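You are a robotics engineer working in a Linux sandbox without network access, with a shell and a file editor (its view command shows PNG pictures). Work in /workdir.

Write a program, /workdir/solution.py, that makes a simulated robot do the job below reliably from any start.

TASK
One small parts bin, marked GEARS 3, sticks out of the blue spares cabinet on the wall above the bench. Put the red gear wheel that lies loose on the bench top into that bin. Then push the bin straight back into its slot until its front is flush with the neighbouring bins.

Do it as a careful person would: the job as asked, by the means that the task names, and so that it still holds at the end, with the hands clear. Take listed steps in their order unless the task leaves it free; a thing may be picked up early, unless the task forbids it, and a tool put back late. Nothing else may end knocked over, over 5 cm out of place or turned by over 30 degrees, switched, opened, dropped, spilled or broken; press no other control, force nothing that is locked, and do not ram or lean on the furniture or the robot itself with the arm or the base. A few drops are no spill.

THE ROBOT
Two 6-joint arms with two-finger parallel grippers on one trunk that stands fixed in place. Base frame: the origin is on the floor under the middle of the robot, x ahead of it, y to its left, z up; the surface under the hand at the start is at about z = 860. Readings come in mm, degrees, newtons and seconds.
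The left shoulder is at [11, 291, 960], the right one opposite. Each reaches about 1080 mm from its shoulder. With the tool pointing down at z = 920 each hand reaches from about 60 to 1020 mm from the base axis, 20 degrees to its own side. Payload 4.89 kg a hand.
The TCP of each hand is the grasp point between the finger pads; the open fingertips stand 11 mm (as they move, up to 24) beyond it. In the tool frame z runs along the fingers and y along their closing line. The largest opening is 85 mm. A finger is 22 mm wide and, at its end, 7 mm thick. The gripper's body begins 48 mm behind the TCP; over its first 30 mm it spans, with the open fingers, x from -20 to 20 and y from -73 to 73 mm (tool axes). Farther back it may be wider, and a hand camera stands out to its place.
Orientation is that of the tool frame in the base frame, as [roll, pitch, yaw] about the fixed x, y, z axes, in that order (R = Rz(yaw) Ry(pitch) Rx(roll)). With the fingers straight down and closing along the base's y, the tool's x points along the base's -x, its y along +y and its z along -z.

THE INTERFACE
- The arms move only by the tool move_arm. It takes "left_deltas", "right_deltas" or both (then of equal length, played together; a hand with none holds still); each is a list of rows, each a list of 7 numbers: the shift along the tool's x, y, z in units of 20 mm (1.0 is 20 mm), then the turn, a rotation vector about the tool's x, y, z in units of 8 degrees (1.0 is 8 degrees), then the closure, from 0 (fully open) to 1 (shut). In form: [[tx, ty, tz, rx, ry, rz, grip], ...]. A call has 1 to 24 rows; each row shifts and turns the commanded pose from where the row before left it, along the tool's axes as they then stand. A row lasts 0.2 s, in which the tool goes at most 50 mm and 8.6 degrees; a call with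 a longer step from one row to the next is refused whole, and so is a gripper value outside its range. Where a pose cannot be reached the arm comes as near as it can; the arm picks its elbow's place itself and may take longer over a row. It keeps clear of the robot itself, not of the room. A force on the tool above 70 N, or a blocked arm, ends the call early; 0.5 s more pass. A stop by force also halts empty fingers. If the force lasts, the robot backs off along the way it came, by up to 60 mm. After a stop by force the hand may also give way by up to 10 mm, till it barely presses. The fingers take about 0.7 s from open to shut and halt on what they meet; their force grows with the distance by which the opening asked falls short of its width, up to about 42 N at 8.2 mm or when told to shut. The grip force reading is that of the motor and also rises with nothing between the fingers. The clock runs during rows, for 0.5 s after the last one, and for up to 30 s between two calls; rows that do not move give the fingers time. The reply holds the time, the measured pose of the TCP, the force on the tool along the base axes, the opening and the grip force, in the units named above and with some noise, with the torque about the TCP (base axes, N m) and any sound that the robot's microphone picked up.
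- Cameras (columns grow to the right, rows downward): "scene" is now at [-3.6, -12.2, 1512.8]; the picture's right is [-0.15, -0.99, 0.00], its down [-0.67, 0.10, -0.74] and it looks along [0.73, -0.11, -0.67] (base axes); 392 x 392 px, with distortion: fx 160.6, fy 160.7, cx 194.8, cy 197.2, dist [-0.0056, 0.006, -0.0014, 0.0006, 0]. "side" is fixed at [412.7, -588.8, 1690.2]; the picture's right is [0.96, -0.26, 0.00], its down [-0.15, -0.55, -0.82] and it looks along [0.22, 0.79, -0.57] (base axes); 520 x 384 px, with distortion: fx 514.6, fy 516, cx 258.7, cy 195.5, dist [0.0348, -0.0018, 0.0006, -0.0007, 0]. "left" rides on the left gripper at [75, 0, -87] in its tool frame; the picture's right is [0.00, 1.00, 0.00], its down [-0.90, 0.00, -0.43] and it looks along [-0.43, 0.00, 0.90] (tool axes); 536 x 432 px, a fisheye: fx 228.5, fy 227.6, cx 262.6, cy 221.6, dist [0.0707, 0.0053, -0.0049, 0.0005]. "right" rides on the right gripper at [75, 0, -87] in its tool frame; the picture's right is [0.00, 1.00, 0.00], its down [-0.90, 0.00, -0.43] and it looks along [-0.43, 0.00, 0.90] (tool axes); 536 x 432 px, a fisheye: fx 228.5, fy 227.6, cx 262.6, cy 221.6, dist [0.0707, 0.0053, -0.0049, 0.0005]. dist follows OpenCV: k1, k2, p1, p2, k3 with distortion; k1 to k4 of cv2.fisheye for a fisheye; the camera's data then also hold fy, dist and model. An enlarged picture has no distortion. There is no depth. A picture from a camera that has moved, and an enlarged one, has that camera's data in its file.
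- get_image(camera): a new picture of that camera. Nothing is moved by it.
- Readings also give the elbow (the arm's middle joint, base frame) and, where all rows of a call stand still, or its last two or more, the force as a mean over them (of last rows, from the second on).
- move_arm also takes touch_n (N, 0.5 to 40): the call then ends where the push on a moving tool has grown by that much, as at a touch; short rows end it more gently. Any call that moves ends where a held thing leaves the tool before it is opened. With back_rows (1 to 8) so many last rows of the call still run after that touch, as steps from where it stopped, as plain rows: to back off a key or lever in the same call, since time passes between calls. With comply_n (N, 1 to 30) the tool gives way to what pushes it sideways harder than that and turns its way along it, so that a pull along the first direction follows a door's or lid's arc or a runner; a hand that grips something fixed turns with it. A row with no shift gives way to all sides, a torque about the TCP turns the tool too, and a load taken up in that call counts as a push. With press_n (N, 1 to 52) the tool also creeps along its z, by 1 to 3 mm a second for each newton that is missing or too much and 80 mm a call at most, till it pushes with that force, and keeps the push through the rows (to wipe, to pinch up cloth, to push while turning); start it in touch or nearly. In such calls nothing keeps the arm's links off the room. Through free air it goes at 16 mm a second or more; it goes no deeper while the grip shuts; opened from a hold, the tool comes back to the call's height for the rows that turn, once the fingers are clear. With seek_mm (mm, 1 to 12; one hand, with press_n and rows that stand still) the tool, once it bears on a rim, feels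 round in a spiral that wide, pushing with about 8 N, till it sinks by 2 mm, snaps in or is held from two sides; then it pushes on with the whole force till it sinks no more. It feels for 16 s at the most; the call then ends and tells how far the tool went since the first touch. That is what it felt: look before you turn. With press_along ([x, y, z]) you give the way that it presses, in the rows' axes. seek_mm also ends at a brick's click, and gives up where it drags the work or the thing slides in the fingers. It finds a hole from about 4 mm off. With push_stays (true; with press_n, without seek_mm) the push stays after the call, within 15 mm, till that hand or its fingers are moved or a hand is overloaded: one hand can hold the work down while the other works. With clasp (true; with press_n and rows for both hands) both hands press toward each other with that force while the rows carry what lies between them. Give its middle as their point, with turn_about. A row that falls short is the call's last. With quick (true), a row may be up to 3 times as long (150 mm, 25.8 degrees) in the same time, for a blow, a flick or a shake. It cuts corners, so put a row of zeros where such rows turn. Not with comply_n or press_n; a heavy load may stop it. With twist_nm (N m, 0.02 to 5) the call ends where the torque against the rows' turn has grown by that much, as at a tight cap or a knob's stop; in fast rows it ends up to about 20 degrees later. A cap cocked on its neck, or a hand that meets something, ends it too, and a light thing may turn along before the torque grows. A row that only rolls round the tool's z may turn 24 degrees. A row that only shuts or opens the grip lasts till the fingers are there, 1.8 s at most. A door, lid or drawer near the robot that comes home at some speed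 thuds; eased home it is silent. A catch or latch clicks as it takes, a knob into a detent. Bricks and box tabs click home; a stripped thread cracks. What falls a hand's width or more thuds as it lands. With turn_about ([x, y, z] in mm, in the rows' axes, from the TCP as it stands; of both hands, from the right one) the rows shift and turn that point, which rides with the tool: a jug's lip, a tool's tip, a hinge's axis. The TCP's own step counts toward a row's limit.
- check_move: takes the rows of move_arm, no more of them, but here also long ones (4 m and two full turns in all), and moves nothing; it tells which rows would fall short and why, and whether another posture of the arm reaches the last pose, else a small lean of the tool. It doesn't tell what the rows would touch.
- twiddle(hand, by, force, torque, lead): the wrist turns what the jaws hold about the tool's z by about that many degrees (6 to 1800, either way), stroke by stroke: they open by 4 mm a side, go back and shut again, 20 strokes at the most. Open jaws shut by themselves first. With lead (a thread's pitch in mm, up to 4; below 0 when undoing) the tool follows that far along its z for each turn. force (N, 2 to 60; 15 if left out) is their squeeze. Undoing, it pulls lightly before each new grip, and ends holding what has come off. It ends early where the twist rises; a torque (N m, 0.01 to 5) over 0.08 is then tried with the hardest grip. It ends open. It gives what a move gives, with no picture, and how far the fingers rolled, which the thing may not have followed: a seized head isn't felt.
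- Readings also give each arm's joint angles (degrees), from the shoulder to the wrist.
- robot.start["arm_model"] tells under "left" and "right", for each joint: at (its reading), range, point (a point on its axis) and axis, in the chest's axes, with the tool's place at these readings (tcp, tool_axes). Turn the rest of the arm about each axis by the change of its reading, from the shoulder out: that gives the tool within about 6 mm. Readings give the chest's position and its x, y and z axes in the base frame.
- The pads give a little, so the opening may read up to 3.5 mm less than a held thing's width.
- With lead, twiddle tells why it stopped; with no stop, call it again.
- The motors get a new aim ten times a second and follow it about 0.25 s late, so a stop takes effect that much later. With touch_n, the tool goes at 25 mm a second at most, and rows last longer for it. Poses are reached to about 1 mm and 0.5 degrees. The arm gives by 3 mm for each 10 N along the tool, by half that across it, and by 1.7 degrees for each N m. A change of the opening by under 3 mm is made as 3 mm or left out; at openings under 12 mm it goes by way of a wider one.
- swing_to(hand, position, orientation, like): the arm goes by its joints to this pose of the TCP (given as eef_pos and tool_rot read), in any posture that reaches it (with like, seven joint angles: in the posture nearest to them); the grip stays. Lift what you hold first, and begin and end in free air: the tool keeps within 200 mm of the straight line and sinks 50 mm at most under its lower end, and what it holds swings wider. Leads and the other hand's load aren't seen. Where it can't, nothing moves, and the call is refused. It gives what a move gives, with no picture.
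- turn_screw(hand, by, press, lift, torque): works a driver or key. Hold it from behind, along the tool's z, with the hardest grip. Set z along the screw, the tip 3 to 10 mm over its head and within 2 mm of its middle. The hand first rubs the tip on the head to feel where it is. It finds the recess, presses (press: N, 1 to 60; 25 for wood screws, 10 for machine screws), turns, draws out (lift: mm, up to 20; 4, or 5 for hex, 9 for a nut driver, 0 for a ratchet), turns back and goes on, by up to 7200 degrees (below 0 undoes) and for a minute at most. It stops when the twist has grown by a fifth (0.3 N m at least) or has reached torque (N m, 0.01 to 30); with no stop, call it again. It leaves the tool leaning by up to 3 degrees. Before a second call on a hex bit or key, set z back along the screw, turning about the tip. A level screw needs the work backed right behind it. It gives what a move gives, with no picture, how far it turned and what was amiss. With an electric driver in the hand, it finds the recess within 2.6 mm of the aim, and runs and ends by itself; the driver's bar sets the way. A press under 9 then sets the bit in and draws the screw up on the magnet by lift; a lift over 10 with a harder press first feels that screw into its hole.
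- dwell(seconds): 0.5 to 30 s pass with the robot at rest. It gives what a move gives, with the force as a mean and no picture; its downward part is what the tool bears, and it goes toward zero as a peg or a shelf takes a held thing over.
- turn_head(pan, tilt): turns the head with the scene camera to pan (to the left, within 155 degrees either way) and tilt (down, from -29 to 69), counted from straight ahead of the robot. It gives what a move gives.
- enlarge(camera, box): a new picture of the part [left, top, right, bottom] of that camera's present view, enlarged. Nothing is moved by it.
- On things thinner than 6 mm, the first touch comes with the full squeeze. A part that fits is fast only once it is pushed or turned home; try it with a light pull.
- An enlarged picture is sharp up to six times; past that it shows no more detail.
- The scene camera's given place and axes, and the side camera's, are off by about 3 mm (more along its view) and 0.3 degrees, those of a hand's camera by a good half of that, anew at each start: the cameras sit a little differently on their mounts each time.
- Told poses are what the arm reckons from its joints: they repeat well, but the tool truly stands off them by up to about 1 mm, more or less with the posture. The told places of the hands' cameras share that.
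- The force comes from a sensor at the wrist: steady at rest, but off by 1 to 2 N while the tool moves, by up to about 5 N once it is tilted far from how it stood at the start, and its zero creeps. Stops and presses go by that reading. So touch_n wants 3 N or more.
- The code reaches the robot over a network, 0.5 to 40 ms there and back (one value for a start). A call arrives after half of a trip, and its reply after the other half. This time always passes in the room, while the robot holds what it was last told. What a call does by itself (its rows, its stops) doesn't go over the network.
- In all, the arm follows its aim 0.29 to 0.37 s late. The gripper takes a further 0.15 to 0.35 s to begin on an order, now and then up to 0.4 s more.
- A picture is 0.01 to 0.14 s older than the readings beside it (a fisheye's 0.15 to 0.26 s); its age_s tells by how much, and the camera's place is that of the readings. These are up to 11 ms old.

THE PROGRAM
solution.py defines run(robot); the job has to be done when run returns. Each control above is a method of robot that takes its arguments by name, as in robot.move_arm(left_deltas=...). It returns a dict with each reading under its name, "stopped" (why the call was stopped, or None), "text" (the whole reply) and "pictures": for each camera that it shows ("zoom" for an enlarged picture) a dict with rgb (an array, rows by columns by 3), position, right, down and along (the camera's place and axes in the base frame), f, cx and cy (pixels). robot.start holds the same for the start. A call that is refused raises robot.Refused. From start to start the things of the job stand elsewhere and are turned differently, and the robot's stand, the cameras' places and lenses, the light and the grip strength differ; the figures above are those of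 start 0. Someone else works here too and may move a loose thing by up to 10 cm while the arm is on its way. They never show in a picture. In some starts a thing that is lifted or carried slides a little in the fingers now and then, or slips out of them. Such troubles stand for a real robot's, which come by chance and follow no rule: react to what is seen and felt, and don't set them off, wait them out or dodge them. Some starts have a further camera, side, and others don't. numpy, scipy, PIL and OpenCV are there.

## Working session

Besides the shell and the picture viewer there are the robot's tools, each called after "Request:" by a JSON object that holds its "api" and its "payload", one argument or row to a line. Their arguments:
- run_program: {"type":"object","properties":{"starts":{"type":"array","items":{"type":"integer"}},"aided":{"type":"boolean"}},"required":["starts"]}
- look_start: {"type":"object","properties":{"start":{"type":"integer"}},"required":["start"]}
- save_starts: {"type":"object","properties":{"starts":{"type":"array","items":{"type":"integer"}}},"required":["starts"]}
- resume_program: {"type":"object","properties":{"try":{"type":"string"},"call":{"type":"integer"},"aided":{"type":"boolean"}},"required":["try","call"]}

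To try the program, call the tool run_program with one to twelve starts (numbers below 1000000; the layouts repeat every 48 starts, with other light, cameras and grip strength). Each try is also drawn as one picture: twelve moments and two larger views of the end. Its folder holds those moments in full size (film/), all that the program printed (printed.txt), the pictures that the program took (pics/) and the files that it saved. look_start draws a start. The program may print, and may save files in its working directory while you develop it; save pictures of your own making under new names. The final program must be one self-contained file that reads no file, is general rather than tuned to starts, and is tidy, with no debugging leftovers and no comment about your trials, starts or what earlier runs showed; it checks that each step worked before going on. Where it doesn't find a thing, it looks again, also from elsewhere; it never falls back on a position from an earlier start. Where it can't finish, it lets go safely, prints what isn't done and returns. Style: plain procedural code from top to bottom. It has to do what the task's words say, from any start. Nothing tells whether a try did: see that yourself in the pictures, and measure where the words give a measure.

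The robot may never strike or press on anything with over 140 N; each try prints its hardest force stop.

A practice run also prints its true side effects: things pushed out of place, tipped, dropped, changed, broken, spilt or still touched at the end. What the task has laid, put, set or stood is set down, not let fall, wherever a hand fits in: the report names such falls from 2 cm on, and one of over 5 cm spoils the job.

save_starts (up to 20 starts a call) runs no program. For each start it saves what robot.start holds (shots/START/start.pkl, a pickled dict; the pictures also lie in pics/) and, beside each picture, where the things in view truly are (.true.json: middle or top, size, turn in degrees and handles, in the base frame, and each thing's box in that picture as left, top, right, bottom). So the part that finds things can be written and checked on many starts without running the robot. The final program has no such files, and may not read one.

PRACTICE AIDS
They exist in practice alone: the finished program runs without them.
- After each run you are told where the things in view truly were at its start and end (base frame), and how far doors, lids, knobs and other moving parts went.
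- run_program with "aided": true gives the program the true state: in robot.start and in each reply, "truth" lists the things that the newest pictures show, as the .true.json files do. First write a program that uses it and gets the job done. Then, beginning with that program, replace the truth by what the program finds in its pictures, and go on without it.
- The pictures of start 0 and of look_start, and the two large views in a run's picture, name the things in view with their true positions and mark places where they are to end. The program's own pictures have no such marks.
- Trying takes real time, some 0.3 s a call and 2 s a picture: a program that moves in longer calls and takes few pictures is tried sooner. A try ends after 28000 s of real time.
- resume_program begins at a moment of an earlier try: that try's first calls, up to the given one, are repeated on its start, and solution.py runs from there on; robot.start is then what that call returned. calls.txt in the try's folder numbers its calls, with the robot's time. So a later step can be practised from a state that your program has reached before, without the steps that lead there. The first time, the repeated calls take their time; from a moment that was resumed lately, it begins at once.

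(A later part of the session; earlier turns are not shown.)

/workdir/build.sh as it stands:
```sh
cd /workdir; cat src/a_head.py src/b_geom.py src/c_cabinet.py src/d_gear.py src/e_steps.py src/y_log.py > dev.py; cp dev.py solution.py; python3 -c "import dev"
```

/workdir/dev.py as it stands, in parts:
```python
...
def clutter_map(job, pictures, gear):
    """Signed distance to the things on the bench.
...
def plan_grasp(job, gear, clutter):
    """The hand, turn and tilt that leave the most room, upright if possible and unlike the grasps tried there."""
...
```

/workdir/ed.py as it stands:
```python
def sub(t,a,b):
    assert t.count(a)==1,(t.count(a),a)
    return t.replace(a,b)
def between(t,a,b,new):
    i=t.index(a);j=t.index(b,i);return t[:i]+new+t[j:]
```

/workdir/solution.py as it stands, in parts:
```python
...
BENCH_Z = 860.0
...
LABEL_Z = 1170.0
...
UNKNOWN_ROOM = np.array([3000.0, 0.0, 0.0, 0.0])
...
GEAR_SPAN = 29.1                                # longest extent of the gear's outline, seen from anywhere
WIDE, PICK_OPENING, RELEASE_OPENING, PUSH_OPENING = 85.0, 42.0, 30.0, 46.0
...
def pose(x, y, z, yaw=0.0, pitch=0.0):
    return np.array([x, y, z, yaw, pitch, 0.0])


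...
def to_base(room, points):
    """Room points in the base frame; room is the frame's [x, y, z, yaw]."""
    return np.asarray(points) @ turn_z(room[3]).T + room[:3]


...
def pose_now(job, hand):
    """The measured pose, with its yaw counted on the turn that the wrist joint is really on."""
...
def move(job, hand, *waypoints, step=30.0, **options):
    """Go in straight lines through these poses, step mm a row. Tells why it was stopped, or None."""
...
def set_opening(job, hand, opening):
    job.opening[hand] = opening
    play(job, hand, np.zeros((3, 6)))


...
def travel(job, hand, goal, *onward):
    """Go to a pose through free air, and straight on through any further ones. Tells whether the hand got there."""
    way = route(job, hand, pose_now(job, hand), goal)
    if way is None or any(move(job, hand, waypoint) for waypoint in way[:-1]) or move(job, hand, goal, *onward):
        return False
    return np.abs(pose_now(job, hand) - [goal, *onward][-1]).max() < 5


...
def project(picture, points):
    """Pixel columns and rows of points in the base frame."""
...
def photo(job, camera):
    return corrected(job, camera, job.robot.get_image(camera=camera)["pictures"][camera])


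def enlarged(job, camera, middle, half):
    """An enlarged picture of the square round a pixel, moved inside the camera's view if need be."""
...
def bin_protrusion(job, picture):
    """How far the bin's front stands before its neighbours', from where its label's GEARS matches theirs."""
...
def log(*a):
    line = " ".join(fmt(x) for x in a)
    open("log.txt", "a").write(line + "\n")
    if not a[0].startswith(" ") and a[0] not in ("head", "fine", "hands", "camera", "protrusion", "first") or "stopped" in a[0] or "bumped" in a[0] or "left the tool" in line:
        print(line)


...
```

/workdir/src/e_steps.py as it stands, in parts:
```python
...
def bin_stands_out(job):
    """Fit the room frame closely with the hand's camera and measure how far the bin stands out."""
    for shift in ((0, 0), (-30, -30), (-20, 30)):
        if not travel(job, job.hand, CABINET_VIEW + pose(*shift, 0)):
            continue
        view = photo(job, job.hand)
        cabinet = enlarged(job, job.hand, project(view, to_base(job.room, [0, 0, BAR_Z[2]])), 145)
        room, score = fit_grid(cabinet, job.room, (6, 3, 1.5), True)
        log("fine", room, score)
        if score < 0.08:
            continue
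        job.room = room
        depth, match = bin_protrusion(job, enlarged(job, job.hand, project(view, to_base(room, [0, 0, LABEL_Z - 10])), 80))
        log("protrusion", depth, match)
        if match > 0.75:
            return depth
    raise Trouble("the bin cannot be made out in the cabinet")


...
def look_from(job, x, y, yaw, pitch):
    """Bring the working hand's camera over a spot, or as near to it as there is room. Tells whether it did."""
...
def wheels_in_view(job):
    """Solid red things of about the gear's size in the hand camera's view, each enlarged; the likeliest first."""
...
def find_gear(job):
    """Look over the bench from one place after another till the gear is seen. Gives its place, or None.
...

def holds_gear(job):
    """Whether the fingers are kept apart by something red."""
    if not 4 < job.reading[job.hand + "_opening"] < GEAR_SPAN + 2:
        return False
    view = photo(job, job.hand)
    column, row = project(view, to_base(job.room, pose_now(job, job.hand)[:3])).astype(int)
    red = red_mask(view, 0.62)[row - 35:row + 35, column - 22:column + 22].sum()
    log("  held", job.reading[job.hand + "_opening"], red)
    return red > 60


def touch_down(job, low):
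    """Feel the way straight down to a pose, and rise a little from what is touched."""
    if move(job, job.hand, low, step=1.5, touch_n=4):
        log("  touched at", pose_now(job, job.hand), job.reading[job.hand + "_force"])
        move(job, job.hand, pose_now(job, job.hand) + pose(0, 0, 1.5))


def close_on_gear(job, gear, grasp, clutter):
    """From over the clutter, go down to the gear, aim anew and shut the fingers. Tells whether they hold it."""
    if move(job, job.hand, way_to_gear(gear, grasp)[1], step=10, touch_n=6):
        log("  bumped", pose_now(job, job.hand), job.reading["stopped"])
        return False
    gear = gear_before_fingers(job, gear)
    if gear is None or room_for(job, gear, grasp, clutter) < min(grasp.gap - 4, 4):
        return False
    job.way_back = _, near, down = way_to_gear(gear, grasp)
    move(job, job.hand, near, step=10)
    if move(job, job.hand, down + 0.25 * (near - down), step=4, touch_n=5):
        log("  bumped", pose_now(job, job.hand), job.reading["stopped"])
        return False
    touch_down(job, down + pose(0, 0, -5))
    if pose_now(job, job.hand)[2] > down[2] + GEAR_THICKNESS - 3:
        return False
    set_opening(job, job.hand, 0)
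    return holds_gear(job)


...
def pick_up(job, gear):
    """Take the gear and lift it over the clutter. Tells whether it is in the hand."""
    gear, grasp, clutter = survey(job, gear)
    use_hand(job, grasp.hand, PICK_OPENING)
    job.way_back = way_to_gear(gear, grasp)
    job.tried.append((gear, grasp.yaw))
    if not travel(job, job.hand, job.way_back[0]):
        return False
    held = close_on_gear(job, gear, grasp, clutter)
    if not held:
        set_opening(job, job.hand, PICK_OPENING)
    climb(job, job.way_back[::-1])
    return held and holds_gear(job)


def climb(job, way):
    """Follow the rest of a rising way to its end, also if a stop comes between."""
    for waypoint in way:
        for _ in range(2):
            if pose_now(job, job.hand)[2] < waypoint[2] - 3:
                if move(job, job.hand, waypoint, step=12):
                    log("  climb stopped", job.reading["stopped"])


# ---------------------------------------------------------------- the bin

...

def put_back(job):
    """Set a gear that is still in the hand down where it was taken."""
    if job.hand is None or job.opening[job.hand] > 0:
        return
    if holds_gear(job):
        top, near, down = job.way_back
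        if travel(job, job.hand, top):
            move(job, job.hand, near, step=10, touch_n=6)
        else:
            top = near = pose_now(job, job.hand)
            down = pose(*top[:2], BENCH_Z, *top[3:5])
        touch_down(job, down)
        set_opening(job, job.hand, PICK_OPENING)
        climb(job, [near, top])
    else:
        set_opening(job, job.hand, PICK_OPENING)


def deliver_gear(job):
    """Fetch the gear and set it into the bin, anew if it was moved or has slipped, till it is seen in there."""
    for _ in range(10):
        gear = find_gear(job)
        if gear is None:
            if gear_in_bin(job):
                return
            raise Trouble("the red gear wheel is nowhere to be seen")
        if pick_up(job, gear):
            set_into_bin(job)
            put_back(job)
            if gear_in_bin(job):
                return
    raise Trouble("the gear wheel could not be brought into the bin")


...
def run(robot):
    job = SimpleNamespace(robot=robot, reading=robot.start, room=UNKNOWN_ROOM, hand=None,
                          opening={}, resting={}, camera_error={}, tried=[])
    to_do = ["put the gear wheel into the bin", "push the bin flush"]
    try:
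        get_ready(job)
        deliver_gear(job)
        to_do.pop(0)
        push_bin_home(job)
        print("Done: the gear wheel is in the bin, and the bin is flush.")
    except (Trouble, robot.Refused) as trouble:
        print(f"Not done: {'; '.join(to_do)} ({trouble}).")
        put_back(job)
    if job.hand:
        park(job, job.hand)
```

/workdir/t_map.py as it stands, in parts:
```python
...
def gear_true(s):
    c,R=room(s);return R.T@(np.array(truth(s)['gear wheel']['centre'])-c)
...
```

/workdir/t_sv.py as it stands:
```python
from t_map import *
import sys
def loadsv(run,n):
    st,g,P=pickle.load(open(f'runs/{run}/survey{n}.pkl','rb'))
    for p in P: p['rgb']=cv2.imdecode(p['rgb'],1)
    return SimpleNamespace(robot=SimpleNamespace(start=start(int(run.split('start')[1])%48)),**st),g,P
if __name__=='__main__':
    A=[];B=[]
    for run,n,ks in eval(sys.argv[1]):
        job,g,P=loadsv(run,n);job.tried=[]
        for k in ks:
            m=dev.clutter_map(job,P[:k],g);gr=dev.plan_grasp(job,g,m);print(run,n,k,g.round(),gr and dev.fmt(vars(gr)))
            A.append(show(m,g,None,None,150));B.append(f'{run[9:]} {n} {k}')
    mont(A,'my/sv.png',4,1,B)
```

Request:
{"api": "run_program", "payload": {
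  "starts": [48,96,144,192]
}}

```text
start 48: the program ran to its end; ended at 216 s after 107 calls; force stops 0; side effects: none; picture: runs/019_start48/film.png
truly, at the start (base frame, mm): gear wheel middle [694.0, 85.0, 864.0], turned 120.0 degrees; gears three drawer inside top [738.0, 70.0, 1139.0], turned -90.0 degrees; gears three drawer middle [756.0, 70.0, 1151.0], slid to 100.0 (shut 0.0, open 110.0); toy carousel top middle [441.0, 180.0, 995.0], turned to -0.0 degrees (shut 0.0, open 360.0)
truly, at the end (base frame, mm): gear wheel middle [850.0, 69.0, 1145.0], turned 169.0 degrees; gears three drawer inside top [838.0, 70.0, 1139.0], turned -90.0 degrees; gears three drawer middle [856.0, 70.0, 1151.0], slid to -0.0 (shut 0.0, open 110.0); light bulb middle [400.0, 464.0, 917.0], turned -90.0 degrees; cordless glue gun power switch middle [700.0, 668.0, 1046.0], turned to 0.0 degrees (shut 0.0, open 90.0); toy boat cabin middle [425.0, 555.0, 877.0], turned 0.0 degrees; light bulb middle [400.0, 400.0, 917.0], turned -90.0 degrees; toy boat cabin middle [500.0, 555.0, 877.0], turned 0.0 degrees; wooden toy boat middle [480.0, 695.0, 877.0], turned -90.0 degrees; light bulb middle [400.0, 336.0, 917.0], turned -90.0 degrees; cordless glue gun trigger middle [700.0, 659.0, 962.0], slid to -0.0 (shut 0.0, open 8.0); cordless glue gun middle [700.0, 675.0, 948.0], turned 0.0 degrees; lamp tester test key middle [605.0, 445.0, 909.0], slid to -0.0 (shut 0.0, open 3.0); bulb stand middle [400.0, 400.0, 875.0], turned -90.0 degrees
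truly, parts that move: gears three drawer slides from 0 (shut) to 110 (open) mm: 100 at the start, -0 to 100.1 on the way, -0 at the end; toy carousel top turns from 0 (shut) to 360 (open) degrees: -0 at the start, -0 to -0 on the way, -0 at the end; cordless glue gun power switch turns from 0 (shut) to 90 (open) degrees: 0 at the start, 0 to 0 on the way, 0 at the end; cordless glue gun trigger slides from 0 (shut) to 8 (open) mm: -0 at the start, -0 to -0 on the way, -0 at the end; lamp tester test key slides from 0 (shut) to 3 (open) mm: -0 at the start, -0 to -0 on the way, -0 at the end; knobs three drawer slides from 0 (shut) to 110 (open) mm: 0 at the start, 0 to 0 on the way, 0 at the end; motors three drawer slides from 0 (shut) to 110 (open) mm: -0 at the start, -0 to -0 on the way, -0 at the end; knobs two drawer slides from 0 (shut) to 110 (open) mm: 0 at the start, 0 to 0 on the way, 0 at the end
search (-420, -130, 0, 0) [-89.2 15.9 864.0] 1.01
grasp left 7 [-85.7 16.7 864.0] right -30 30 from mid-bench 0 4.4 26.4
grasp left 11 [-86.9 15.7 864.0] left -60 30 from mid-bench 0 4.91 24.9
grasp right 17 [-87.8 15.2 864.0] right -45 30 from mid-bench 0 4.95 24.7
grasp right 20 [-88.5 15.5 864.0] right -45 30 from mid-bench 0 5.03 24.6
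Done: the gear wheel is in the bin, and the bin is flush.

start 96: the program ran to its end; ended at 180 s after 89 calls; force stops 0; side effects: none; picture: runs/019_start96/film.png
truly, at the start (base frame, mm): gear wheel middle [694.0, 85.0, 864.0], turned 120.0 degrees; gears three drawer middle [756.0, 70.0, 1151.0], slid to 100.0 (shut 0.0, open 110.0); toy carousel top middle [441.0, 180.0, 995.0], turned to -0.0 degrees (shut 0.0, open 360.0); toy carousel battery lid middle [435.0, 97.0, 943.0], turned to -0.0 degrees (shut 0.0, open 100.0)
truly, at the end (base frame, mm): gear wheel middle [849.0, 70.0, 1145.0], turned 168.0 degrees; gears three drawer inside top [838.0, 70.0, 1139.0], turned -90.0 degrees; gears three drawer middle [856.0, 70.0, 1151.0], slid to -0.0 (shut 0.0, open 110.0); light bulb middle [400.0, 464.0, 917.0], turned -90.0 degrees; cordless glue gun power switch middle [700.0, 668.0, 1046.0], turned to 0.0 degrees (shut 0.0, open 90.0); toy boat cabin middle [425.0, 555.0, 877.0], turned 0.0 degrees; light bulb middle [400.0, 400.0, 917.0], turned -90.0 degrees; toy boat cabin middle [500.0, 555.0, 877.0], turned 0.0 degrees; wooden toy boat middle [480.0, 695.0, 877.0], turned -90.0 degrees; light bulb middle [400.0, 336.0, 917.0], turned -90.0 degrees; cordless glue gun middle [700.0, 675.0, 948.0], turned 0.0 degrees; lamp tester test key middle [605.0, 445.0, 909.0], slid to -0.0 (shut 0.0, open 3.0); bulb stand middle [400.0, 400.0, 875.0], turned -90.0 degrees
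truly, parts that move: gears three drawer slides from 0 (shut) to 110 (open) mm: 100 at the start, -0 to 100 on the way, -0 at the end; toy carousel top turns from 0 (shut) to 360 (open) degrees: -0 at the start, -0 to -0 on the way, -0 at the end; toy carousel battery lid turns from 0 (shut) to 100 (open) degrees: -0 at the start, -0 to -0 on the way, -0 at the end; cordless glue gun power switch turns from 0 (shut) to 90 (open) degrees: 0 at the start, 0 to 0 on the way, 0 at the end; cordless glue gun trigger slides from 0 (shut) to 8 (open) mm: -0 at the start, -0 to -0 on the way, -0 at the end; lamp tester test key slides from 0 (shut) to 3 (open) mm: -0 at the start, -0 to -0 on the way, -0 at the end; knobs three drawer slides from 0 (shut) to 110 (open) mm: 0 at the start, 0 to 0 on the way, 0 at the end; motors three drawer slides from 0 (shut) to 110 (open) mm: -0 at the start, -0 to -0 on the way, -0 at the end
search (-420, -130, 0, 0) [-96.0 13.3 864.0] 0.986
grasp left 7 [-95.9 15.0 864.0] right -45 30 from mid-bench 0 5.08 25.5
grasp left 11 [-96.1 15.1 864.0] right -45 30 from mid-bench 0 5.11 25.5
Done: the gear wheel is in the bin, and the bin is flush.

start 144: the program ran to its end; ended at 380 s after 185 calls; force stops 0; side effects: none; picture: runs/019_start144/film.png
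truly, at the start (base frame, mm): gear wheel middle [694.0, 85.0, 864.0], turned 120.0 degrees; gears three drawer middle [756.0, 70.0, 1151.0], slid to 100.0 (shut 0.0, open 110.0); toy carousel top middle [441.0, 180.0, 995.0], turned to -0.0 degrees (shut 0.0, open 360.0); toy carousel battery lid middle [435.0, 97.0, 943.0], turned to -0.0 degrees (shut 0.0, open 100.0)
truly, at the end (base frame, mm): gear wheel middle [853.0, 68.0, 1145.0], turned 145.0 degrees; gears three drawer inside top [838.0, 70.0, 1139.0], turned -90.0 degrees; gears three drawer middle [856.0, 70.0, 1151.0], slid to -0.0 (shut 0.0, open 110.0); light bulb middle [400.0, 464.0, 917.0], turned -90.0 degrees; cordless glue gun power switch middle [700.0, 668.0, 1046.0], turned to 0.0 degrees (shut 0.0, open 90.0); toy boat cabin middle [425.0, 555.0, 877.0], turned 0.0 degrees; light bulb middle [400.0, 400.0, 917.0], turned -90.0 degrees; toy boat cabin middle [500.0, 555.0, 877.0], turned 0.0 degrees; wooden toy boat middle [480.0, 695.0, 877.0], turned -90.0 degrees; light bulb middle [400.0, 336.0, 917.0], turned -90.0 degrees; cordless glue gun trigger middle [700.0, 658.0, 962.0], slid to -0.0 (shut 0.0, open 8.0); cordless glue gun middle [700.0, 675.0, 948.0], turned 0.0 degrees; lamp tester test key middle [605.0, 445.0, 909.0], slid to -0.0 (shut 0.0, open 3.0); bulb stand middle [400.0, 400.0, 875.0], turned -90.0 degrees
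truly, parts that move: gears three drawer slides from 0 (shut) to 110 (open) mm: 100 at the start, -0 to 100 on the way, -0 at the end; toy carousel top turns from 0 (shut) to 360 (open) degrees: -0 at the start, -0 to -0 on the way, -0 at the end; toy carousel battery lid turns from 0 (shut) to 100 (open) degrees: -0 at the start, -0 to -0 on the way, -0 at the end; cordless glue gun power switch turns from 0 (shut) to 90 (open) degrees: 0 at the start, 0 to 0 on the way, 0 at the end; cordless glue gun trigger slides from 0 (shut) to 8 (open) mm: -0 at the start, -0 to -0 on the way, -0 at the end; lamp tester test key slides from 0 (shut) to 3 (open) mm: -0 at the start, -0 to -0 on the way, -0 at the end; knobs three drawer slides from 0 (shut) to 110 (open) mm: 0 at the start, 0 to 0 on the way, 0 at the end; motors three drawer slides from 0 (shut) to 110 (open) mm: -0 at the start, -0 to -0 on the way, -0 at the end
search (-420, -130, 0, 0) [-95.8 11.4 864.0] 0.994
grasp left 7 [-94.4 14.2 864.0] left -75 30 from mid-bench 0 2.48 28.9
grasp left 11 [-95.5 14.3 864.0] left -60 30 from mid-bench 0 5.6 24
search (-420, -130, 0, 0) [-19.2 -1.7 864.0] 0.981
grasp left 5 [-19.2 -1.7 864.0] None
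grasp left 9 [-14.9 -1.0 864.0] left -60 38 along the fingers 0 1.54 34.7
grasp right 13 [-14.1 -1.3 864.0] left -60 38 along the fingers 0 1.29 36.2
grasp right 16 [-14.3 -1.1 864.0] left -60 38 along the fingers 0 4.16 31.3
  climb stopped stopped in row 7 (left hand): the held thing left the tool; the commanded p
search (-260, -120, 70, 0) [-51.4 48.6 864.0] 0.979
grasp left 5 [-51.4 48.6 864.0] left -60 30 from mid-bench 0 7.92 21.3
grasp left 9 [-49.0 48.9 864.0] left -45 30 along the fingers 0 24.6 15.4
Done: the gear wheel is in the bin, and the bin is flush.

start 192: the program ran to its end; ended at 217 s after 107 calls; force stops 0; side effects: none; picture: runs/019_start192/film.png
truly, at the start (base frame, mm): gear wheel middle [694.0, 85.0, 864.0], turned 120.0 degrees; gears three drawer middle [756.0, 70.0, 1151.0], slid to 100.0 (shut 0.0, open 110.0); toy carousel top middle [441.0, 180.0, 995.0], turned to -0.0 degrees (shut 0.0, open 360.0); toy carousel battery lid middle [435.0, 97.0, 943.0], turned to -0.0 degrees (shut 0.0, open 100.0)
truly, at the end (base frame, mm): gear wheel middle [849.0, 70.0, 1145.0], turned 168.0 degrees; gears three drawer inside top [838.0, 70.0, 1139.0], turned -90.0 degrees; gears three drawer middle [856.0, 70.0, 1151.0], slid to -0.0 (shut 0.0, open 110.0); light bulb middle [400.0, 464.0, 917.0], turned -90.0 degrees; cordless glue gun power switch middle [700.0, 668.0, 1046.0], turned to 0.0 degrees (shut 0.0, open 90.0); toy boat cabin middle [425.0, 555.0, 877.0], turned 0.0 degrees; light bulb middle [400.0, 400.0, 917.0], turned -90.0 degrees; toy boat cabin middle [500.0, 555.0, 877.0], turned 0.0 degrees; wooden toy boat middle [480.0, 695.0, 877.0], turned -90.0 degrees; light bulb middle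 [400.0, 336.0, 917.0], turned -90.0 degrees; cordless glue gun trigger middle [700.0, 658.0, 962.0], slid to -0.0 (shut 0.0, open 8.0); cordless glue gun middle [700.0, 675.0, 948.0], turned 0.0 degrees; lamp tester test key middle [605.0, 445.0, 909.0], slid to -0.0 (shut 0.0, open 3.0); bulb stand middle [400.0, 400.0, 875.0], turned -90.0 degrees
truly, parts that move: gears three drawer slides from 0 (shut) to 110 (open) mm: 100 at the start, -0 to 100 on the way, -0 at the end; toy carousel top turns from 0 (shut) to 360 (open) degrees: -0 at the start, -0 to -0 on the way, -0 at the end; toy carousel battery lid turns from 0 (shut) to 100 (open) degrees: -0 at the start, -0 to -0 on the way, -0 at the end; cordless glue gun power switch turns from 0 (shut) to 90 (open) degrees: 0 at the start, 0 to 0 on the way, 0 at the end; cordless glue gun trigger slides from 0 (shut) to 8 (open) mm: -0 at the start, -0 to -0 on the way, -0 at the end; lamp tester test key slides from 0 (shut) to 3 (open) mm: -0 at the start, -0 to -0 on the way, -0 at the end; knobs three drawer slides from 0 (shut) to 110 (open) mm: 0 at the start, 0 to 0 on the way, 0 at the end; motors three drawer slides from 0 (shut) to 110 (open) mm: -0 at the start, -0 to -0 on the way, -0 at the end
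search (-420, -130, 0, 0) [-91.3 15.5 864.0] 1.01
grasp left 7 [-93.4 13.6 864.0] right -45 30 from mid-bench 0 4.42 26.5
grasp left 11 [-92.5 13.5 864.0] right -45 30 from mid-bench 0 4.58 26.2
grasp right 17 [-91.9 14.0 864.0] right -45 30 from mid-bench 0 4.84 24.9
grasp right 20 [-92.2 14.3 864.0] right -45 30 from mid-bench 0 4.88 24.8
Done: the gear wheel is in the bin, and the bin is flush.
```

```bash
cd /workdir && nproc && cat > t_sweep.py <<'EOF'
from t_sv import *
from scipy import ndimage
for run,n in eval(sys.argv[1]):
    job,g0,P=loadsv(run,n);job.tried=[];m=dev.clutter_map(job,P,g0);g0=gear_true(int(run.split('start')[1])%48);out=[]
    for r,a0 in ((55,15),(100,0)):
        for a in range(a0,360,30):
            g=np.array([g0[0]+r*np.cos(np.radians(a)),g0[1]+r*np.sin(np.radians(a)),864.])
            if g[0]<-495 or ndimage.map_coordinates(m,((g+[0,0,6]-dev.BENCH_LOW)/5)[:,None],order=1)[0]<19: continue
            gr=dev.plan_grasp(job,g,m);out.append(round(gr.gap) if gr and gr.gap>0 else (g[:2].round().tolist(),gr and round(gr.gap)))
    print(run,len(P),out,flush=True)
EOF
timeout 570 python3 t_sweep.py "[('019_start144',1),('019_start48',0),('018_start29',0),('018_start31',0),('018_start35',0),('017_start27',0),('017_start28',0),('017_start26',0)]"
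```

```text
2
019_start144 16 [18, 14, 16, 6, ([-53.0, -24.0], -7), 11, 3, 12, 18, 18, ([-42.0, -72.0], None), ([-5.0, -35.0], -4)]
019_start48 20 [23, 15, 14, ([-53.0, -24.0], None), 9, 7, 12, 18, 13, ([-42.0, -72.0], None), ([-5.0, -35.0], -3)]
018_start29 11 [11, 8, 15, 20, 14, 27, 21]
018_start31 11 [7, 21, 37, 31, 26, 16, 13, 35, 46, 27, 27, 2]
018_start35 7 [22, 22, 29, 31, 19, ([-234.0, -105.0], -1), 13, 20, 25, 20, 22, 8]
017_start27 7 [19, 12, 7, 17, 25, 30, 21, 8, 11, 17, 1, 29, 33, 23, ([-306.0, -208.0], -4), 0]
017_start28 7 [8, 11, 7, 12, 20, 21, 22, 14, 12, 6, 12, 9, 14, 10, 3]
017_start26 7 [8, 31, 41, 44, 58, 38, 28, 9, 24, 51, 81, 41]
```

```bash
cd /workdir && python3 - <<'EOF'
from ed import *
t=open('src/e_steps.py').read()
t=sub(t,'''def holds_gear(job):
    """Whether the fingers are kept apart by something red."""
    if not 4 < job.reading[job.hand + "_opening"] < GEAR_SPAN + 2:
''','''def holds_something(job):
    return job.opening[job.hand] == 0 and job.reading[job.hand + "_opening"] > 3


def holds_gear(job):
    """Whether the fingers are kept apart by something red and no wider than the gear."""
    if not holds_something(job) or job.reading[job.hand + "_opening"] > GEAR_SPAN + 2:
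''')
t=sub(t,'''    held = close_on_gear(job, gear, grasp, clutter)
    if not held:
''','''    if not close_on_gear(job, gear, grasp, clutter):
''')
t=sub(t,"    return held and holds_gear(job)\n","    return holds_something(job)\n")
t=between(t,"def put_back","def deliver_gear",'''def put_back(job):
    """Set a gear that is still in the hand down where it was taken or, with no way there, straight below."""
    if job.hand is None or not holds_something(job):
        return
    top, near, down = job.way_back
    if travel(job, job.hand, top):
        move(job, job.hand, near, step=10, touch_n=6)
    else:
        top = near = pose_now(job, job.hand)
        down = pose(*top[:2], BENCH_Z, *top[3:5])
    touch_down(job, down)
    set_opening(job, job.hand, PICK_OPENING)
    climb(job, [near, top])


''')
t=sub(t,'''room=UNKNOWN_ROOM, hand=None,
                          opening={}, resting={}, camera_error={}, tried=[])''','''room=UNKNOWN_ROOM, hands=[], hand=None, carriers={},
                          opening={}, resting={}, camera_error={}, tried=[], way_back=None)''')
i=t.index("def climb(");j=t.index("# ---------------------------------------------------------------- the bin")
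climb=t[i:j];t=t[:i]+t[j:];t=sub(t,"def close_on_gear(",climb+"def close_on_gear(")
t=sub(t,'''        depth, match = bin_protrusion(job, enlarged(job, job.hand, project(view, to_base(room, [0, 0, LABEL_Z - 10])), 80))
''','''        labels = enlarged(job, job.hand, project(view, to_base(room, [0, 0, LABEL_Z - 10])), 80)
        depth, match = bin_protrusion(job, labels)
''')
open('src/e_steps.py','w').write(t)
EOF
cat > final.py <<'EOF'
import re
from ed import *
t=''.join(open(f'src/{n}.py').read() for n in ('a_head','b_geom','c_cabinet','d_gear','e_steps'))
t=sub(t,'''                if move(job, job.hand, waypoint, step=12):
                    log("  climb stopped", job.reading["stopped"])
''','''                move(job, job.hand, waypoint, step=12)
''')
t=re.sub(r'^ *(if patch.width > 25: )?(log|dump)\(.*\n','',t,flags=re.M)
assert not re.search(r'(?<![.\w])(log|dump|open)\(',t)
compile(t,'solution.py','exec')
open('solution.py','w').write(t)
EOF
sh build.sh; python3 final.py; python3 -m pyflakes solution.py 2>&1 | head; wc -l solution.py; awk 'length>120{print FILENAME": "FNR": "$0}' solution.py; sed -n '/picking the gear up/,$p' solution.py
```

```text
python3.13: No module named pyflakes
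923 solution.py
solution.py: 75: INNER_RING = ((130, -150, 80, 0), (-80, -180, 0, 0), (-190, 0, 0, 0), (-80, 180, 0, 0), (130, 150, -80, 0), (0, 0, 0, 0))
solution.py: 810:             pictures += [photo(job, hand) for x, y, *angles in ring if look_from(job, gear[0] + x, gear[1] + y, *angles)]
# ---------------------------------------------------------------- picking the gear up

def look_from(job, x, y, yaw, pitch):
    """Bring the working hand's camera over a spot, or as near to it as there is room. Tells whether it did."""
    start, wanted = pose_now(job, job.hand), pose(x, y, TRAVEL_Z, yaw, pitch)
    wanted[:2] -= (tool_axes(wanted) @ CAMERA_FROM_TIPS)[:2]
    for nudge in sorted(np.mgrid[-300:101:50, -100:101:50].reshape(2, -1).T, key=np.linalg.norm):
        goal = wanted + pose(*nudge, 0)
        if clearances(job, job.hand, [goal, goal]).min() > 20 and route(job, job.hand, start, goal):
            return travel(job, job.hand, goal)
    return False


def wheels_in_view(job):
    """Solid red things of about the gear's size in the hand camera's view, each enlarged; the likeliest first."""
    spots = [patch for patch in red_patches(job, photo(job, job.hand), 0.62)
             if 0.55 < patch.size < 1.9 and box_distance(patch.place, BENCH_LOW, BENCH_HIGH) < 80]
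    for spot in sorted(spots, key=lambda patch: abs(np.log(patch.size)) + 1 - patch.solid)[:6]:
        for patch in red_patches(job, enlarged(job, job.hand, spot.pixel, max(36, spot.width))):
            if patch.solid > 0.8 and 0.88 < patch.size < 1.8:
                yield patch


def find_gear(job):
    """Look over the bench from one place after another till the gear is seen. Gives its place, or None.

    It is known by its teeth or, if it stands on its rim and shows none, by having its size from many sides.
    """
    wheels = []
    for hand in sorted(job.hands, key=lambda hand: hand != job.hand):
        use_hand(job, hand, WIDE)
        for view in SEARCH_VIEWS:
            for wheel in wheels_in_view(job) if look_from(job, *view) else ():
                if wheel.teeth > 0.015:
                    return wheel.place if wheel.size < 1.025 else wheel.eye + wheel.reach * wheel.line
                wheels.append(wheel)
        gear = agreed_place([wheel for wheel in wheels if wheel.solid > 0.87], 0.07)
        if gear is not None:
            return gear
    return None


def gear_from_all_sides(job, pictures, gear):
    """The gear's place, with its height over the bench, from where the lines of sight to it cross."""
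    place = agreed_place([patch for picture in pictures for patch in red_patches(job, picture, 0.62)
                          if np.linalg.norm(np.cross(gear - patch.eye, patch.line)) < GEAR_SPAN], 0.25)
    if place is None:
        return gear
    return place if place[2] > LYING_Z + 4.5 else np.array([*place[:2], LYING_Z])


def way_to_gear(gear, grasp):
    """The poses over the clutter, a little short of the gear, and with the pads at its sides."""
    forward, pitch = turn_z(grasp.yaw)[:, 0], np.radians(grasp.pitch)
    tips = gear + (12 * np.sin(pitch) + grasp.offset) * forward
    tips[2] += FINGER_WIDTH / 2 * abs(np.sin(pitch)) - GEAR_THICKNESS / 2
    rise = np.array([0, 0, 1]) - (grasp.approach == "along the fingers") * np.tan(pitch) * forward
    top, near, down = (pose(*(tips + height * rise), grasp.yaw, grasp.pitch) for height in (TRAVEL_Z - tips[2], 35, 0))
    if grasp.approach == "from mid-bench":
        top[0] = np.clip(top[0], *MID_BENCH_X)
    return [top, near, down]


def room_for(job, gear, grasp, clutter):
    """A smooth minimum of the gaps that the arm keeps on its way down to the gear."""
    gaps = clearances(job, grasp.hand, way_to_gear(gear, grasp), clutter, step=8)
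    return gaps.min() - 3 * np.log(np.exp((gaps.min() - gaps) / 3).sum())


def plan_grasp(job, gear, clutter):
    """The hand, turn and tilt that leave the most room, upright if possible and unlike the grasps tried there."""
    def rated(hand, yaw, pitch, approach, offset=0):
        grasp = SimpleNamespace(hand=hand, yaw=yaw, pitch=pitch, approach=approach, offset=offset)
        grasp.gap = room_for(job, gear, grasp, clutter)
        repeats = sum(abs(yaw - old_yaw) < 40 and np.linalg.norm(gear - place) < 15 for place, old_yaw in job.tried)
        grasp.cost = (20 * np.logaddexp(0, (3 - grasp.gap) / 6) + 0.006 * pitch ** 2 + 0.01 * abs(yaw) + abs(offset)
                      + 0.2 * job.carriers[hand] + (hand != job.hand) + (approach != "from mid-bench") + 8 * repeats)
        return grasp

    choices = product(job.carriers, range(-195, 196, 15), GRASP_PITCHES, APPROACHES)
    grasps = sorted((rated(*choice) for choice in choices), key=lambda grasp: grasp.cost)
    grasps += [rated(grasp.hand, grasp.yaw, grasp.pitch, grasp.approach, offset)
               for grasp in grasps[:40] for offset in (-5, 5) if offset * grasp.pitch <= 0 and abs(grasp.pitch) <= 20]
    for grasp in sorted((grasp for grasp in grasps if grasp.gap > -8), key=lambda grasp: grasp.cost):
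        top, front = way_to_gear(gear, grasp)[0], way_into_bin(job.carriers[grasp.hand])[0]
        if route(job, grasp.hand, pose_now(job, grasp.hand), top) and route(job, grasp.hand, top, front):
            return grasp
    return None


def gear_before_fingers(job, expected):
    """Where exactly the gear lies, seen from close by; None if it is no longer where it was."""
    view = photo(job, job.hand)
    close_up = enlarged(job, job.hand, project(view, to_base(job.room, expected)), 60)
    for patch in red_patches(job, close_up, height=expected[2]):
        if patch.solid > 0.7 and abs(patch.size - 1) < 0.15 and np.linalg.norm(patch.place - expected) < 20:
            return patch.place
    return None


def holds_something(job):
    return job.opening[job.hand] == 0 and job.reading[job.hand + "_opening"] > 3


def holds_gear(job):
    """Whether the fingers are kept apart by something red and no wider than the gear."""
    if not holds_something(job) or job.reading[job.hand + "_opening"] > GEAR_SPAN + 2:
        return False
    view = photo(job, job.hand)
    column, row = project(view, to_base(job.room, pose_now(job, job.hand)[:3])).astype(int)
    red = red_mask(view, 0.62)[row - 35:row + 35, column - 22:column + 22].sum()
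    return red > 60


def touch_down(job, low):
    """Feel the way straight down to a pose, and rise a little from what is touched."""
    if move(job, job.hand, low, step=1.5, touch_n=4):
        move(job, job.hand, pose_now(job, job.hand) + pose(0, 0, 1.5))


def climb(job, way):
    """Follow the rest of a rising way to its end, also if a stop comes between."""
    for waypoint in way:
        for _ in range(2):
            if pose_now(job, job.hand)[2] < waypoint[2] - 3:
                move(job, job.hand, waypoint, step=12)


def close_on_gear(job, gear, grasp, clutter):
    """From over the clutter, go down to the gear, aim anew and shut the fingers. Tells whether they hold it."""
    if move(job, job.hand, way_to_gear(gear, grasp)[1], step=10, touch_n=6):
        return False
    gear = gear_before_fingers(job, gear)
    if gear is None or room_for(job, gear, grasp, clutter) < min(grasp.gap - 4, 4):
        return False
    job.way_back = _, near, down = way_to_gear(gear, grasp)
    move(job, job.hand, near, step=10)
    if move(job, job.hand, down + 0.25 * (near - down), step=4, touch_n=5):
        return False
    touch_down(job, down + pose(0, 0, -5))
    if pose_now(job, job.hand)[2] > down[2] + GEAR_THICKNESS - 3:
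        return False
    set_opening(job, job.hand, 0)
    return holds_gear(job)


def survey(job, gear):
    """Look at the gear from ever more sides till there is a roomy grasp. Gives (its place, the grasp, the map)."""
    gear_y = to_base(job.room, gear)[1]
    pictures = [photo(job, job.hand)]
    for hand in sorted(job.hands, key=lambda hand: -side_of(hand) * gear_y - 100 * (hand == job.hand)):
        use_hand(job, hand, WIDE)
        for ring in (INNER_RING, OUTER_RING):
            pictures += [photo(job, hand) for x, y, *angles in ring if look_from(job, gear[0] + x, gear[1] + y, *angles)]
            gear = gear_from_all_sides(job, pictures, gear)
            clutter = clutter_map(job, pictures, gear)
            grasp = plan_grasp(job, gear, clutter)
            if grasp and grasp.gap > (10 if ring is INNER_RING else 5):
                return gear, grasp, clutter
    if grasp is None:
        raise Trouble("there is no room to take hold of the gear wheel")
    return gear, grasp, clutter


def pick_up(job, gear):
    """Take the gear and lift it over the clutter. Tells whether it is in the hand."""
    gear, grasp, clutter = survey(job, gear)
    use_hand(job, grasp.hand, PICK_OPENING)
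    job.way_back = way_to_gear(gear, grasp)
    job.tried.append((gear, grasp.yaw))
    if not travel(job, job.hand, job.way_back[0]):
        return False
    if not close_on_gear(job, gear, grasp, clutter):
        set_opening(job, job.hand, PICK_OPENING)
    climb(job, job.way_back[::-1])
    return holds_something(job)


# ---------------------------------------------------------------- the bin

def set_into_bin(job):
    """Carry the gear into the bin, let go of it there, and come out again."""
    front, over, *inside, floor = way_into_bin(job.carriers[job.hand])
    if not travel(job, job.hand, front, over):
        return
    if not any(move(job, job.hand, waypoint, step=4, touch_n=6) for waypoint in inside):
        touch_down(job, floor)
    x, _, z = pose_now(job, job.hand)[:3]
    if x > -60 and z < BIN_RIM - 8:
        set_opening(job, job.hand, RELEASE_OPENING)
    climb(job, [*inside[::-1], over])
    move(job, job.hand, front)


def gear_in_bin(job):
    """Look into the open bin, from two places if need be, for red on its floor."""
    for shift in (0, -35):
        if travel(job, job.hand, BIN_VIEW + pose(shift, 0, 0)):
            view = photo(job, job.hand)
            x, y = np.mgrid[-75:25, -40:41]
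            floor = to_base(job.room, np.stack([x, y, BIN_FLOOR + GEAR_THICKNESS + 0 * x], -1))
            red = sample(red_mask(view, 0.62), project(view, floor)).sum()
            if red > 60:
                return True
    return False


def put_back(job):
    """Set a gear that is still in the hand down where it was taken or, with no way there, straight below."""
    if job.hand is None or not holds_something(job):
        return
    top, near, down = job.way_back
    if travel(job, job.hand, top):
        move(job, job.hand, near, step=10, touch_n=6)
    else:
        top = near = pose_now(job, job.hand)
        down = pose(*top[:2], BENCH_Z, *top[3:5])
    touch_down(job, down)
    set_opening(job, job.hand, PICK_OPENING)
    climb(job, [near, top])


def deliver_gear(job):
    """Fetch the gear and set it into the bin, anew if it was moved or has slipped, till it is seen in there."""
    for _ in range(10):
        gear = find_gear(job)
        if gear is None:
            if gear_in_bin(job):
                return
            raise Trouble("the red gear wheel is nowhere to be seen")
        if pick_up(job, gear):
            set_into_bin(job)
            put_back(job)
            if gear_in_bin(job):
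                return
    raise Trouble("the gear wheel could not be brought into the bin")


def push_bin_home(job):
    """Push on the bin's front, a finger to each side of its tab, till it is seen to be flush."""
    set_opening(job, job.hand, PUSH_OPENING)
    for force in (10, 25, 40):
        if not travel(job, job.hand, pose(-170, 0, PUSH_Z, 0, PUSH_PITCH)):
            raise Trouble("the hand cannot get in front of the bin")
        move(job, job.hand, pose(-15, 0, PUSH_Z, 0, PUSH_PITCH), step=7, touch_n=40)
        move(job, job.hand, pose(force / 2, 0, PUSH_Z, 0, PUSH_PITCH), step=1.5, touch_n=force)
        move(job, job.hand, pose(-170, 0, PUSH_Z, 0, PUSH_PITCH), step=20)
        if bin_stands_out(job) < 2.5:
            return
    raise Trouble("the bin does not go all the way in")


def run(robot):
    job = SimpleNamespace(robot=robot, reading=robot.start, room=UNKNOWN_ROOM, hands=[], hand=None, carriers={},
                          opening={}, resting={}, camera_error={}, tried=[], way_back=None)
    to_do = ["put the gear wheel into the bin", "push the bin flush"]
    try:
        get_ready(job)
        deliver_gear(job)
        to_do.pop(0)
        push_bin_home(job)
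        print("Done: the gear wheel is in the bin, and the bin is flush.")
    except (Trouble, robot.Refused) as trouble:
        print(f"Not done: {'; '.join(to_do)} ({trouble}).")
        put_back(job)
    if job.hand:
        park(job, job.hand)
```

```bash
cd /workdir && grep -h -A1 "carry stopped" runs/01[3-9]*/log.txt | grep -v -e "carry stopped" -e '^--' | sort | uniq -c; python3 - <<'EOF'
from ed import *
t=open('src/e_steps.py').read()
t=sub(t,"            for wheel in wheels_in_view(job) if look_from(job, *view) else ():\n","            if not look_from(job, *view):\n                continue\n            for wheel in wheels_in_view(job):\n")
t=sub(t,"            pictures += [photo(job, hand) for x, y, *angles in ring if look_from(job, gear[0] + x, gear[1] + y, *angles)]\n",
"""            for x, y, yaw, pitch in ring:
                if look_from(job, gear[0] + x, gear[1] + y, yaw, pitch):
                    pictures.append(photo(job, hand))
""")
t=between(t,"    job = SimpleNamespace(robot=robot","    to_do = ",'''    job = SimpleNamespace(
        robot=robot,
        reading=robot.start,    # the newest readings
        room=UNKNOWN_ROOM,      # the room frame's place in the base frame
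        hands=[],               # the hands that are free to move
        hand=None,              # the one at work
        carriers={},            # those that reach into the bin, each with its tilt there
        opening={},             # the opening asked of each hand
        resting={},             # the space that each arm takes up at rest
        camera_error={},        # how far off each hand camera's told place is
        tried=[],               # the place and turn of each grasp so far
        way_back=None)          # the way down to where the gear was taken
''')
t=t.replace("def run(robot):","# ---------------------------------------------------------------- the job\n\ndef run(robot):")
open('src/e_steps.py','w').write(t)
t=open('src/a_head.py').read()
t=sub(t,"(-80, 180, 0, 0), (130, 150, -80, 0), (0, 0, 0, 0))","(-80, 180, 0, 0), (130, 150, -80, 0),\n              (0, 0, 0, 0))")
open('src/a_head.py','w').write(t)
EOF
sh build.sh && cat >> solution.py <<'EOF'


plain_deliver = deliver_gear
def deliver_gear(job):
    global GRASP_PITCHES, toothedness
    keep, GRASP_PITCHES = GRASP_PITCHES, (-30,)
    while not pick_up(job, find_gear(job)): pass
    GRASP_PITCHES = keep
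    high = pose(-455, -170, 1130, 0, 48)
    travel(job, job.hand, high)
    move(job, job.hand, pose(-455, -170, 900, 0, 48), step=15)
    touch_down(job, pose(-455, -170, 865, 0, 48))
    set_opening(job, job.hand, 40)
    move(job, job.hand, high, step=15)
    log("STOOD UP")
    toothedness = lambda outline: 0.0
    plain_deliver(job)
EOF
python3 -c "import solution"
```

```text
      5   red in bin 0
```

Request:
{"api": "run_program", "payload": {
  "starts": [49,112,72]
}}

```text
start 49: the program ran to its end; ended at 368 s after 264 calls; force stops 0; side effects: none; picture: runs/020_start49/film.png
truly, at the start (base frame, mm): gear wheel middle [360.0, -73.0, 864.0], turned -66.0 degrees; gears three drawer inside top [788.0, 120.0, 1139.0], turned -90.0 degrees; gears three drawer middle [806.0, 120.0, 1151.0], slid to 100.0 (shut 0.0, open 110.0); toy carousel top middle [499.0, 230.0, 995.0], turned to -0.0 degrees (shut 0.0, open 360.0)
truly, at the end (base frame, mm): gear wheel middle [780.0, 118.0, 1145.0], turned 144.0 degrees; gears three drawer inside top [788.0, 120.0, 1139.0], turned -90.0 degrees; gears three drawer middle [806.0, 120.0, 1151.0], slid to 100.0 (shut 0.0, open 110.0); light bulb middle [450.0, 514.0, 917.0], turned -90.0 degrees; light bulb middle [450.0, 450.0, 917.0], turned -90.0 degrees; toy boat cabin middle [475.0, 605.0, 877.0], turned 0.0 degrees; light bulb middle [450.0, 386.0, 917.0], turned -90.0 degrees; toy boat cabin middle [550.0, 605.0, 877.0], turned 0.0 degrees; wooden toy boat middle [420.0, 745.0, 877.0], turned -90.0 degrees; bulb stand middle [450.0, 450.0, 875.0], turned -90.0 degrees; cordless glue gun power switch middle [750.0, 718.0, 1046.0], turned to 0.0 degrees (shut 0.0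, open 90.0); wooden toy boat middle [530.0, 745.0, 877.0], turned -90.0 degrees; lamp tester test key middle [655.0, 495.0, 909.0], slid to -0.0 (shut 0.0, open 3.0)
truly, parts that move: gears three drawer slides from 0 (shut) to 110 (open) mm: 100 at the start, 100 to 100 on the way, 100 at the end; toy carousel top turns from 0 (shut) to 360 (open) degrees: -0 at the start, -0 to -0 on the way, -0 at the end; cordless glue gun power switch turns from 0 (shut) to 90 (open) degrees: 0 at the start, 0 to 0 on the way, 0 at the end; lamp tester test key slides from 0 (shut) to 3 (open) mm: -0 at the start, -0 to -0 on the way, -0 at the end; knobs three drawer slides from 0 (shut) to 110 (open) mm: 0 at the start, 0 to 0 on the way, 0 at the end; knobs four drawer slides from 0 (shut) to 110 (open) mm: 0 at the start, 0 to 0 on the way, 0 at the end; motors three drawer slides from 0 (shut) to 110 (open) mm: -0 at the start, -0 to -0 on the way, -0 at the end; battery charger left contact clip turns from 0 (shut) to 100 (open) degrees: 100 at the start, 100 to 100 on the way, 100 at the end
search (-420, -130, 0, 0) [-475.3 -192.6 864.0] 1.01
grasp right 7 [-475.1 -193.1 864.0] right 45 -30 from mid-bench 0 31.8 14
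search (-420, -130, 0, 0) [-465.4 -250.7 864.0] 1.01
grasp right 7 [-465.1 -251.0 864.0] right -90 -30 from mid-bench 0 35.9 14.4
STOOD UP
agreed 15 [-458.7 -167.1 874.2]
grasp right 7 [-458.5 -168.4 871.7] right 0 0 from mid-bench 0 61.9 8
agreed 16 None
agreed 41 None
Not done: put the gear wheel into the bin; push the bin flush (the red gear wheel is nowhere to be seen).

start 112: the program ran to its end; ended at 365 s after 256 calls; force stops 0; side effects: none; picture: runs/020_start112/film.png
truly, at the start (base frame, mm): gear wheel middle [345.0, -88.0, 864.0], turned 147.0 degrees; gears three drawer inside top [788.0, 120.0, 1139.0], turned -90.0 degrees; gears three drawer middle [806.0, 120.0, 1151.0], slid to 100.0 (shut 0.0, open 110.0); toy carousel top middle [509.0, 230.0, 995.0], turned to -0.0 degrees (shut 0.0, open 360.0)
truly, at the end (base frame, mm): gear wheel middle [784.0, 115.0, 1145.0], turned 40.0 degrees; gears three drawer inside top [788.0, 120.0, 1139.0], turned -90.0 degrees; gears three drawer middle [806.0, 120.0, 1151.0], slid to 100.0 (shut 0.0, open 110.0); light bulb middle [450.0, 514.0, 917.0], turned -90.0 degrees; light bulb middle [450.0, 450.0, 917.0], turned -90.0 degrees; toy boat cabin middle [475.0, 605.0, 877.0], turned 0.0 degrees; light bulb middle [450.0, 386.0, 917.0], turned -90.0 degrees; toy boat cabin middle [550.0, 605.0, 877.0], turned 0.0 degrees; bulb stand middle [450.0, 450.0, 875.0], turned -90.0 degrees; cordless glue gun power switch middle [750.0, 718.0, 1046.0], turned to 0.0 degrees (shut 0.0, open 90.0); wooden toy boat middle [530.0, 745.0, 877.0], turned -90.0 degrees; lamp tester test key middle [655.0, 495.0, 909.0], slid to -0.0 (shut 0.0, open 3.0)
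truly, parts that move: gears three drawer slides from 0 (shut) to 110 (open) mm: 100 at the start, 100 to 100 on the way, 100 at the end; toy carousel top turns from 0 (shut) to 360 (open) degrees: -0 at the start, -0 to -0 on the way, -0 at the end; cordless glue gun power switch turns from 0 (shut) to 90 (open) degrees: 0 at the start, 0 to 0 on the way, 0 at the end; lamp tester test key slides from 0 (shut) to 3 (open) mm: -0 at the start, -0 to -0 on the way, -0 at the end; knobs four drawer slides from 0 (shut) to 110 (open) mm: 0 at the start, 0 to 0 on the way, 0 at the end; knobs three drawer slides from 0 (shut) to 110 (open) mm: 0 at the start, 0 to 0 on the way, 0 at the end; battery charger left contact clip turns from 0 (shut) to 100 (open) degrees: 100 at the start, 100 to 100 on the way, 100 at the end; motors four drawer slides from 0 (shut) to 110 (open) mm: -0 at the start, -0 to -0 on the way, -0 at the end
search (-420, -130, 0, 0) [-490.7 -207.4 864.0] 0.998
grasp right 7 [-492.5 -208.9 864.0] right 30 -30 from mid-bench 0 32.9 13.8
search (-420, -130, 0, 0) [-461.7 -285.6 864.0] 0.99
grasp right 7 [-463.4 -288.3 864.0] right -45 -30 from mid-bench 0 26.3 14.3
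STOOD UP
agreed 19 [-453.2 -171.6 870.1]
grasp right 7 [-453.2 -173.3 869.8] right 0 0 from mid-bench 0 60.5 8
agreed 14 None
agreed 29 None
Not done: put the gear wheel into the bin; push the bin flush (the red gear wheel is nowhere to be seen).

start 72: the program ran to its end; ended at 650 s after 452 calls; force stops 0; side effects: none; picture: runs/020_start72/film.png
truly, at the start (base frame, mm): gear wheel middle [393.0, -75.0, 864.0], turned -159.0 degrees; gears three drawer inside top [788.0, 120.0, 1139.0], turned -90.0 degrees; gears three drawer middle [806.0, 120.0, 1151.0], slid to 100.0 (shut 0.0, open 110.0); toy carousel top middle [501.0, 230.0, 995.0], turned to -0.0 degrees (shut 0.0, open 360.0)
truly, at the end (base frame, mm): gear wheel middle [916.0, 120.0, 1145.0], turned 31.0 degrees; gears three drawer inside top [888.0, 120.0, 1139.0], turned -90.0 degrees; gears three drawer middle [906.0, 120.0, 1151.0], slid to -0.0 (shut 0.0, open 110.0); light bulb middle [450.0, 514.0, 917.0], turned -90.0 degrees; light bulb middle [450.0, 450.0, 917.0], turned -90.0 degrees; toy boat cabin middle [475.0, 605.0, 877.0], turned 0.0 degrees; light bulb middle [450.0, 386.0, 917.0], turned -90.0 degrees; toy boat cabin middle [550.0, 605.0, 877.0], turned 0.0 degrees; wooden toy boat middle [420.0, 745.0, 877.0], turned -90.0 degrees; bulb stand middle [450.0, 450.0, 875.0], turned -90.0 degrees; cordless glue gun power switch middle [750.0, 718.0, 1046.0], turned to 0.0 degrees (shut 0.0, open 90.0); wooden toy boat middle [530.0, 745.0, 877.0], turned -90.0 degrees; lamp tester test key middle [655.0, 495.0, 909.0], slid to -0.0 (shut 0.0, open 3.0)
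truly, parts that move: gears three drawer slides from 0 (shut) to 110 (open) mm: 100 at the start, -0 to 100 on the way, -0 at the end; toy carousel top turns from 0 (shut) to 360 (open) degrees: -0 at the start, -0 to -0 on the way, -0 at the end; cordless glue gun power switch turns from 0 (shut) to 90 (open) degrees: 0 at the start, 0 to 0 on the way, 0 at the end; lamp tester test key slides from 0 (shut) to 3 (open) mm: -0 at the start, -0 to -0 on the way, -0 at the end; knobs four drawer slides from 0 (shut) to 110 (open) mm: 0 at the start, 0 to 0 on the way, 0 at the end; knobs three drawer slides from 0 (shut) to 110 (open) mm: 0 at the start, 0 to 0 on the way, 0 at the end; motors four drawer slides from 0 (shut) to 110 (open) mm: -0 at the start, -0 to -0 on the way, -0 at the end; motors three drawer slides from 0 (shut) to 110 (open) mm: -0 at the start, -0 to -0 on the way, -0 at the end
search (-420, -130, 0, 0) [-442.9 -194.0 864.0] 0.996
grasp right 7 [-444.3 -194.9 864.0] right 120 -30 from mid-bench 0 36.4 14.7
  climb stopped stopped in row 10 (right hand): the held thing left the tool; the commanded
search (-420, -130, 0, 0) [-441.6 -193.4 864.0] 0.996
grasp right 7 [-442.8 -194.3 864.0] right -120 -30 from mid-bench 0 34.5 14.7
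  climb stopped stopped in row 4 (right hand): the held thing left the tool; the commanded 
search (-420, -130, 0, 0) [-440.5 -191.8 864.0] 0.995
grasp right 7 [-441.7 -192.7 864.0] right 165 -30 from mid-bench 0 55.1 15.1
STOOD UP
agreed 19 [-452.7 -169.2 868.1]
grasp right 7 [-453.4 -169.8 869.8] right 0 0 from mid-bench 0 53.8 8
  carry stopped stopped in row 4 (right hand): the held thing left the tool; the commanded  [-373.3 -108.4 1152.8 -0.1 14.0 -0.0]
agreed 18 [-477.0 -96.8 860.5]
grasp right 7 [-478.0 -97.1 864.0] right 0 0 from mid-bench 0 71.7 8
  climb stopped stopped in row 20 (right hand): the held thing left the tool; the commanded
agreed 18 [-435.3 -107.2 862.3]
grasp right 7 [-435.9 -108.1 864.0] right 0 0 from mid-bench 0 51.5 8.01
  climb stopped stopped in row 10 (right hand): the held thing left the tool; the commanded
agreed 19 [-434.9 -123.2 861.8]
grasp right 7 [-435.7 -124.0 864.0] right 0 0 from mid-bench 0 45.5 8.02
Done: the gear wheel is in the bin, and the bin is flush.
```

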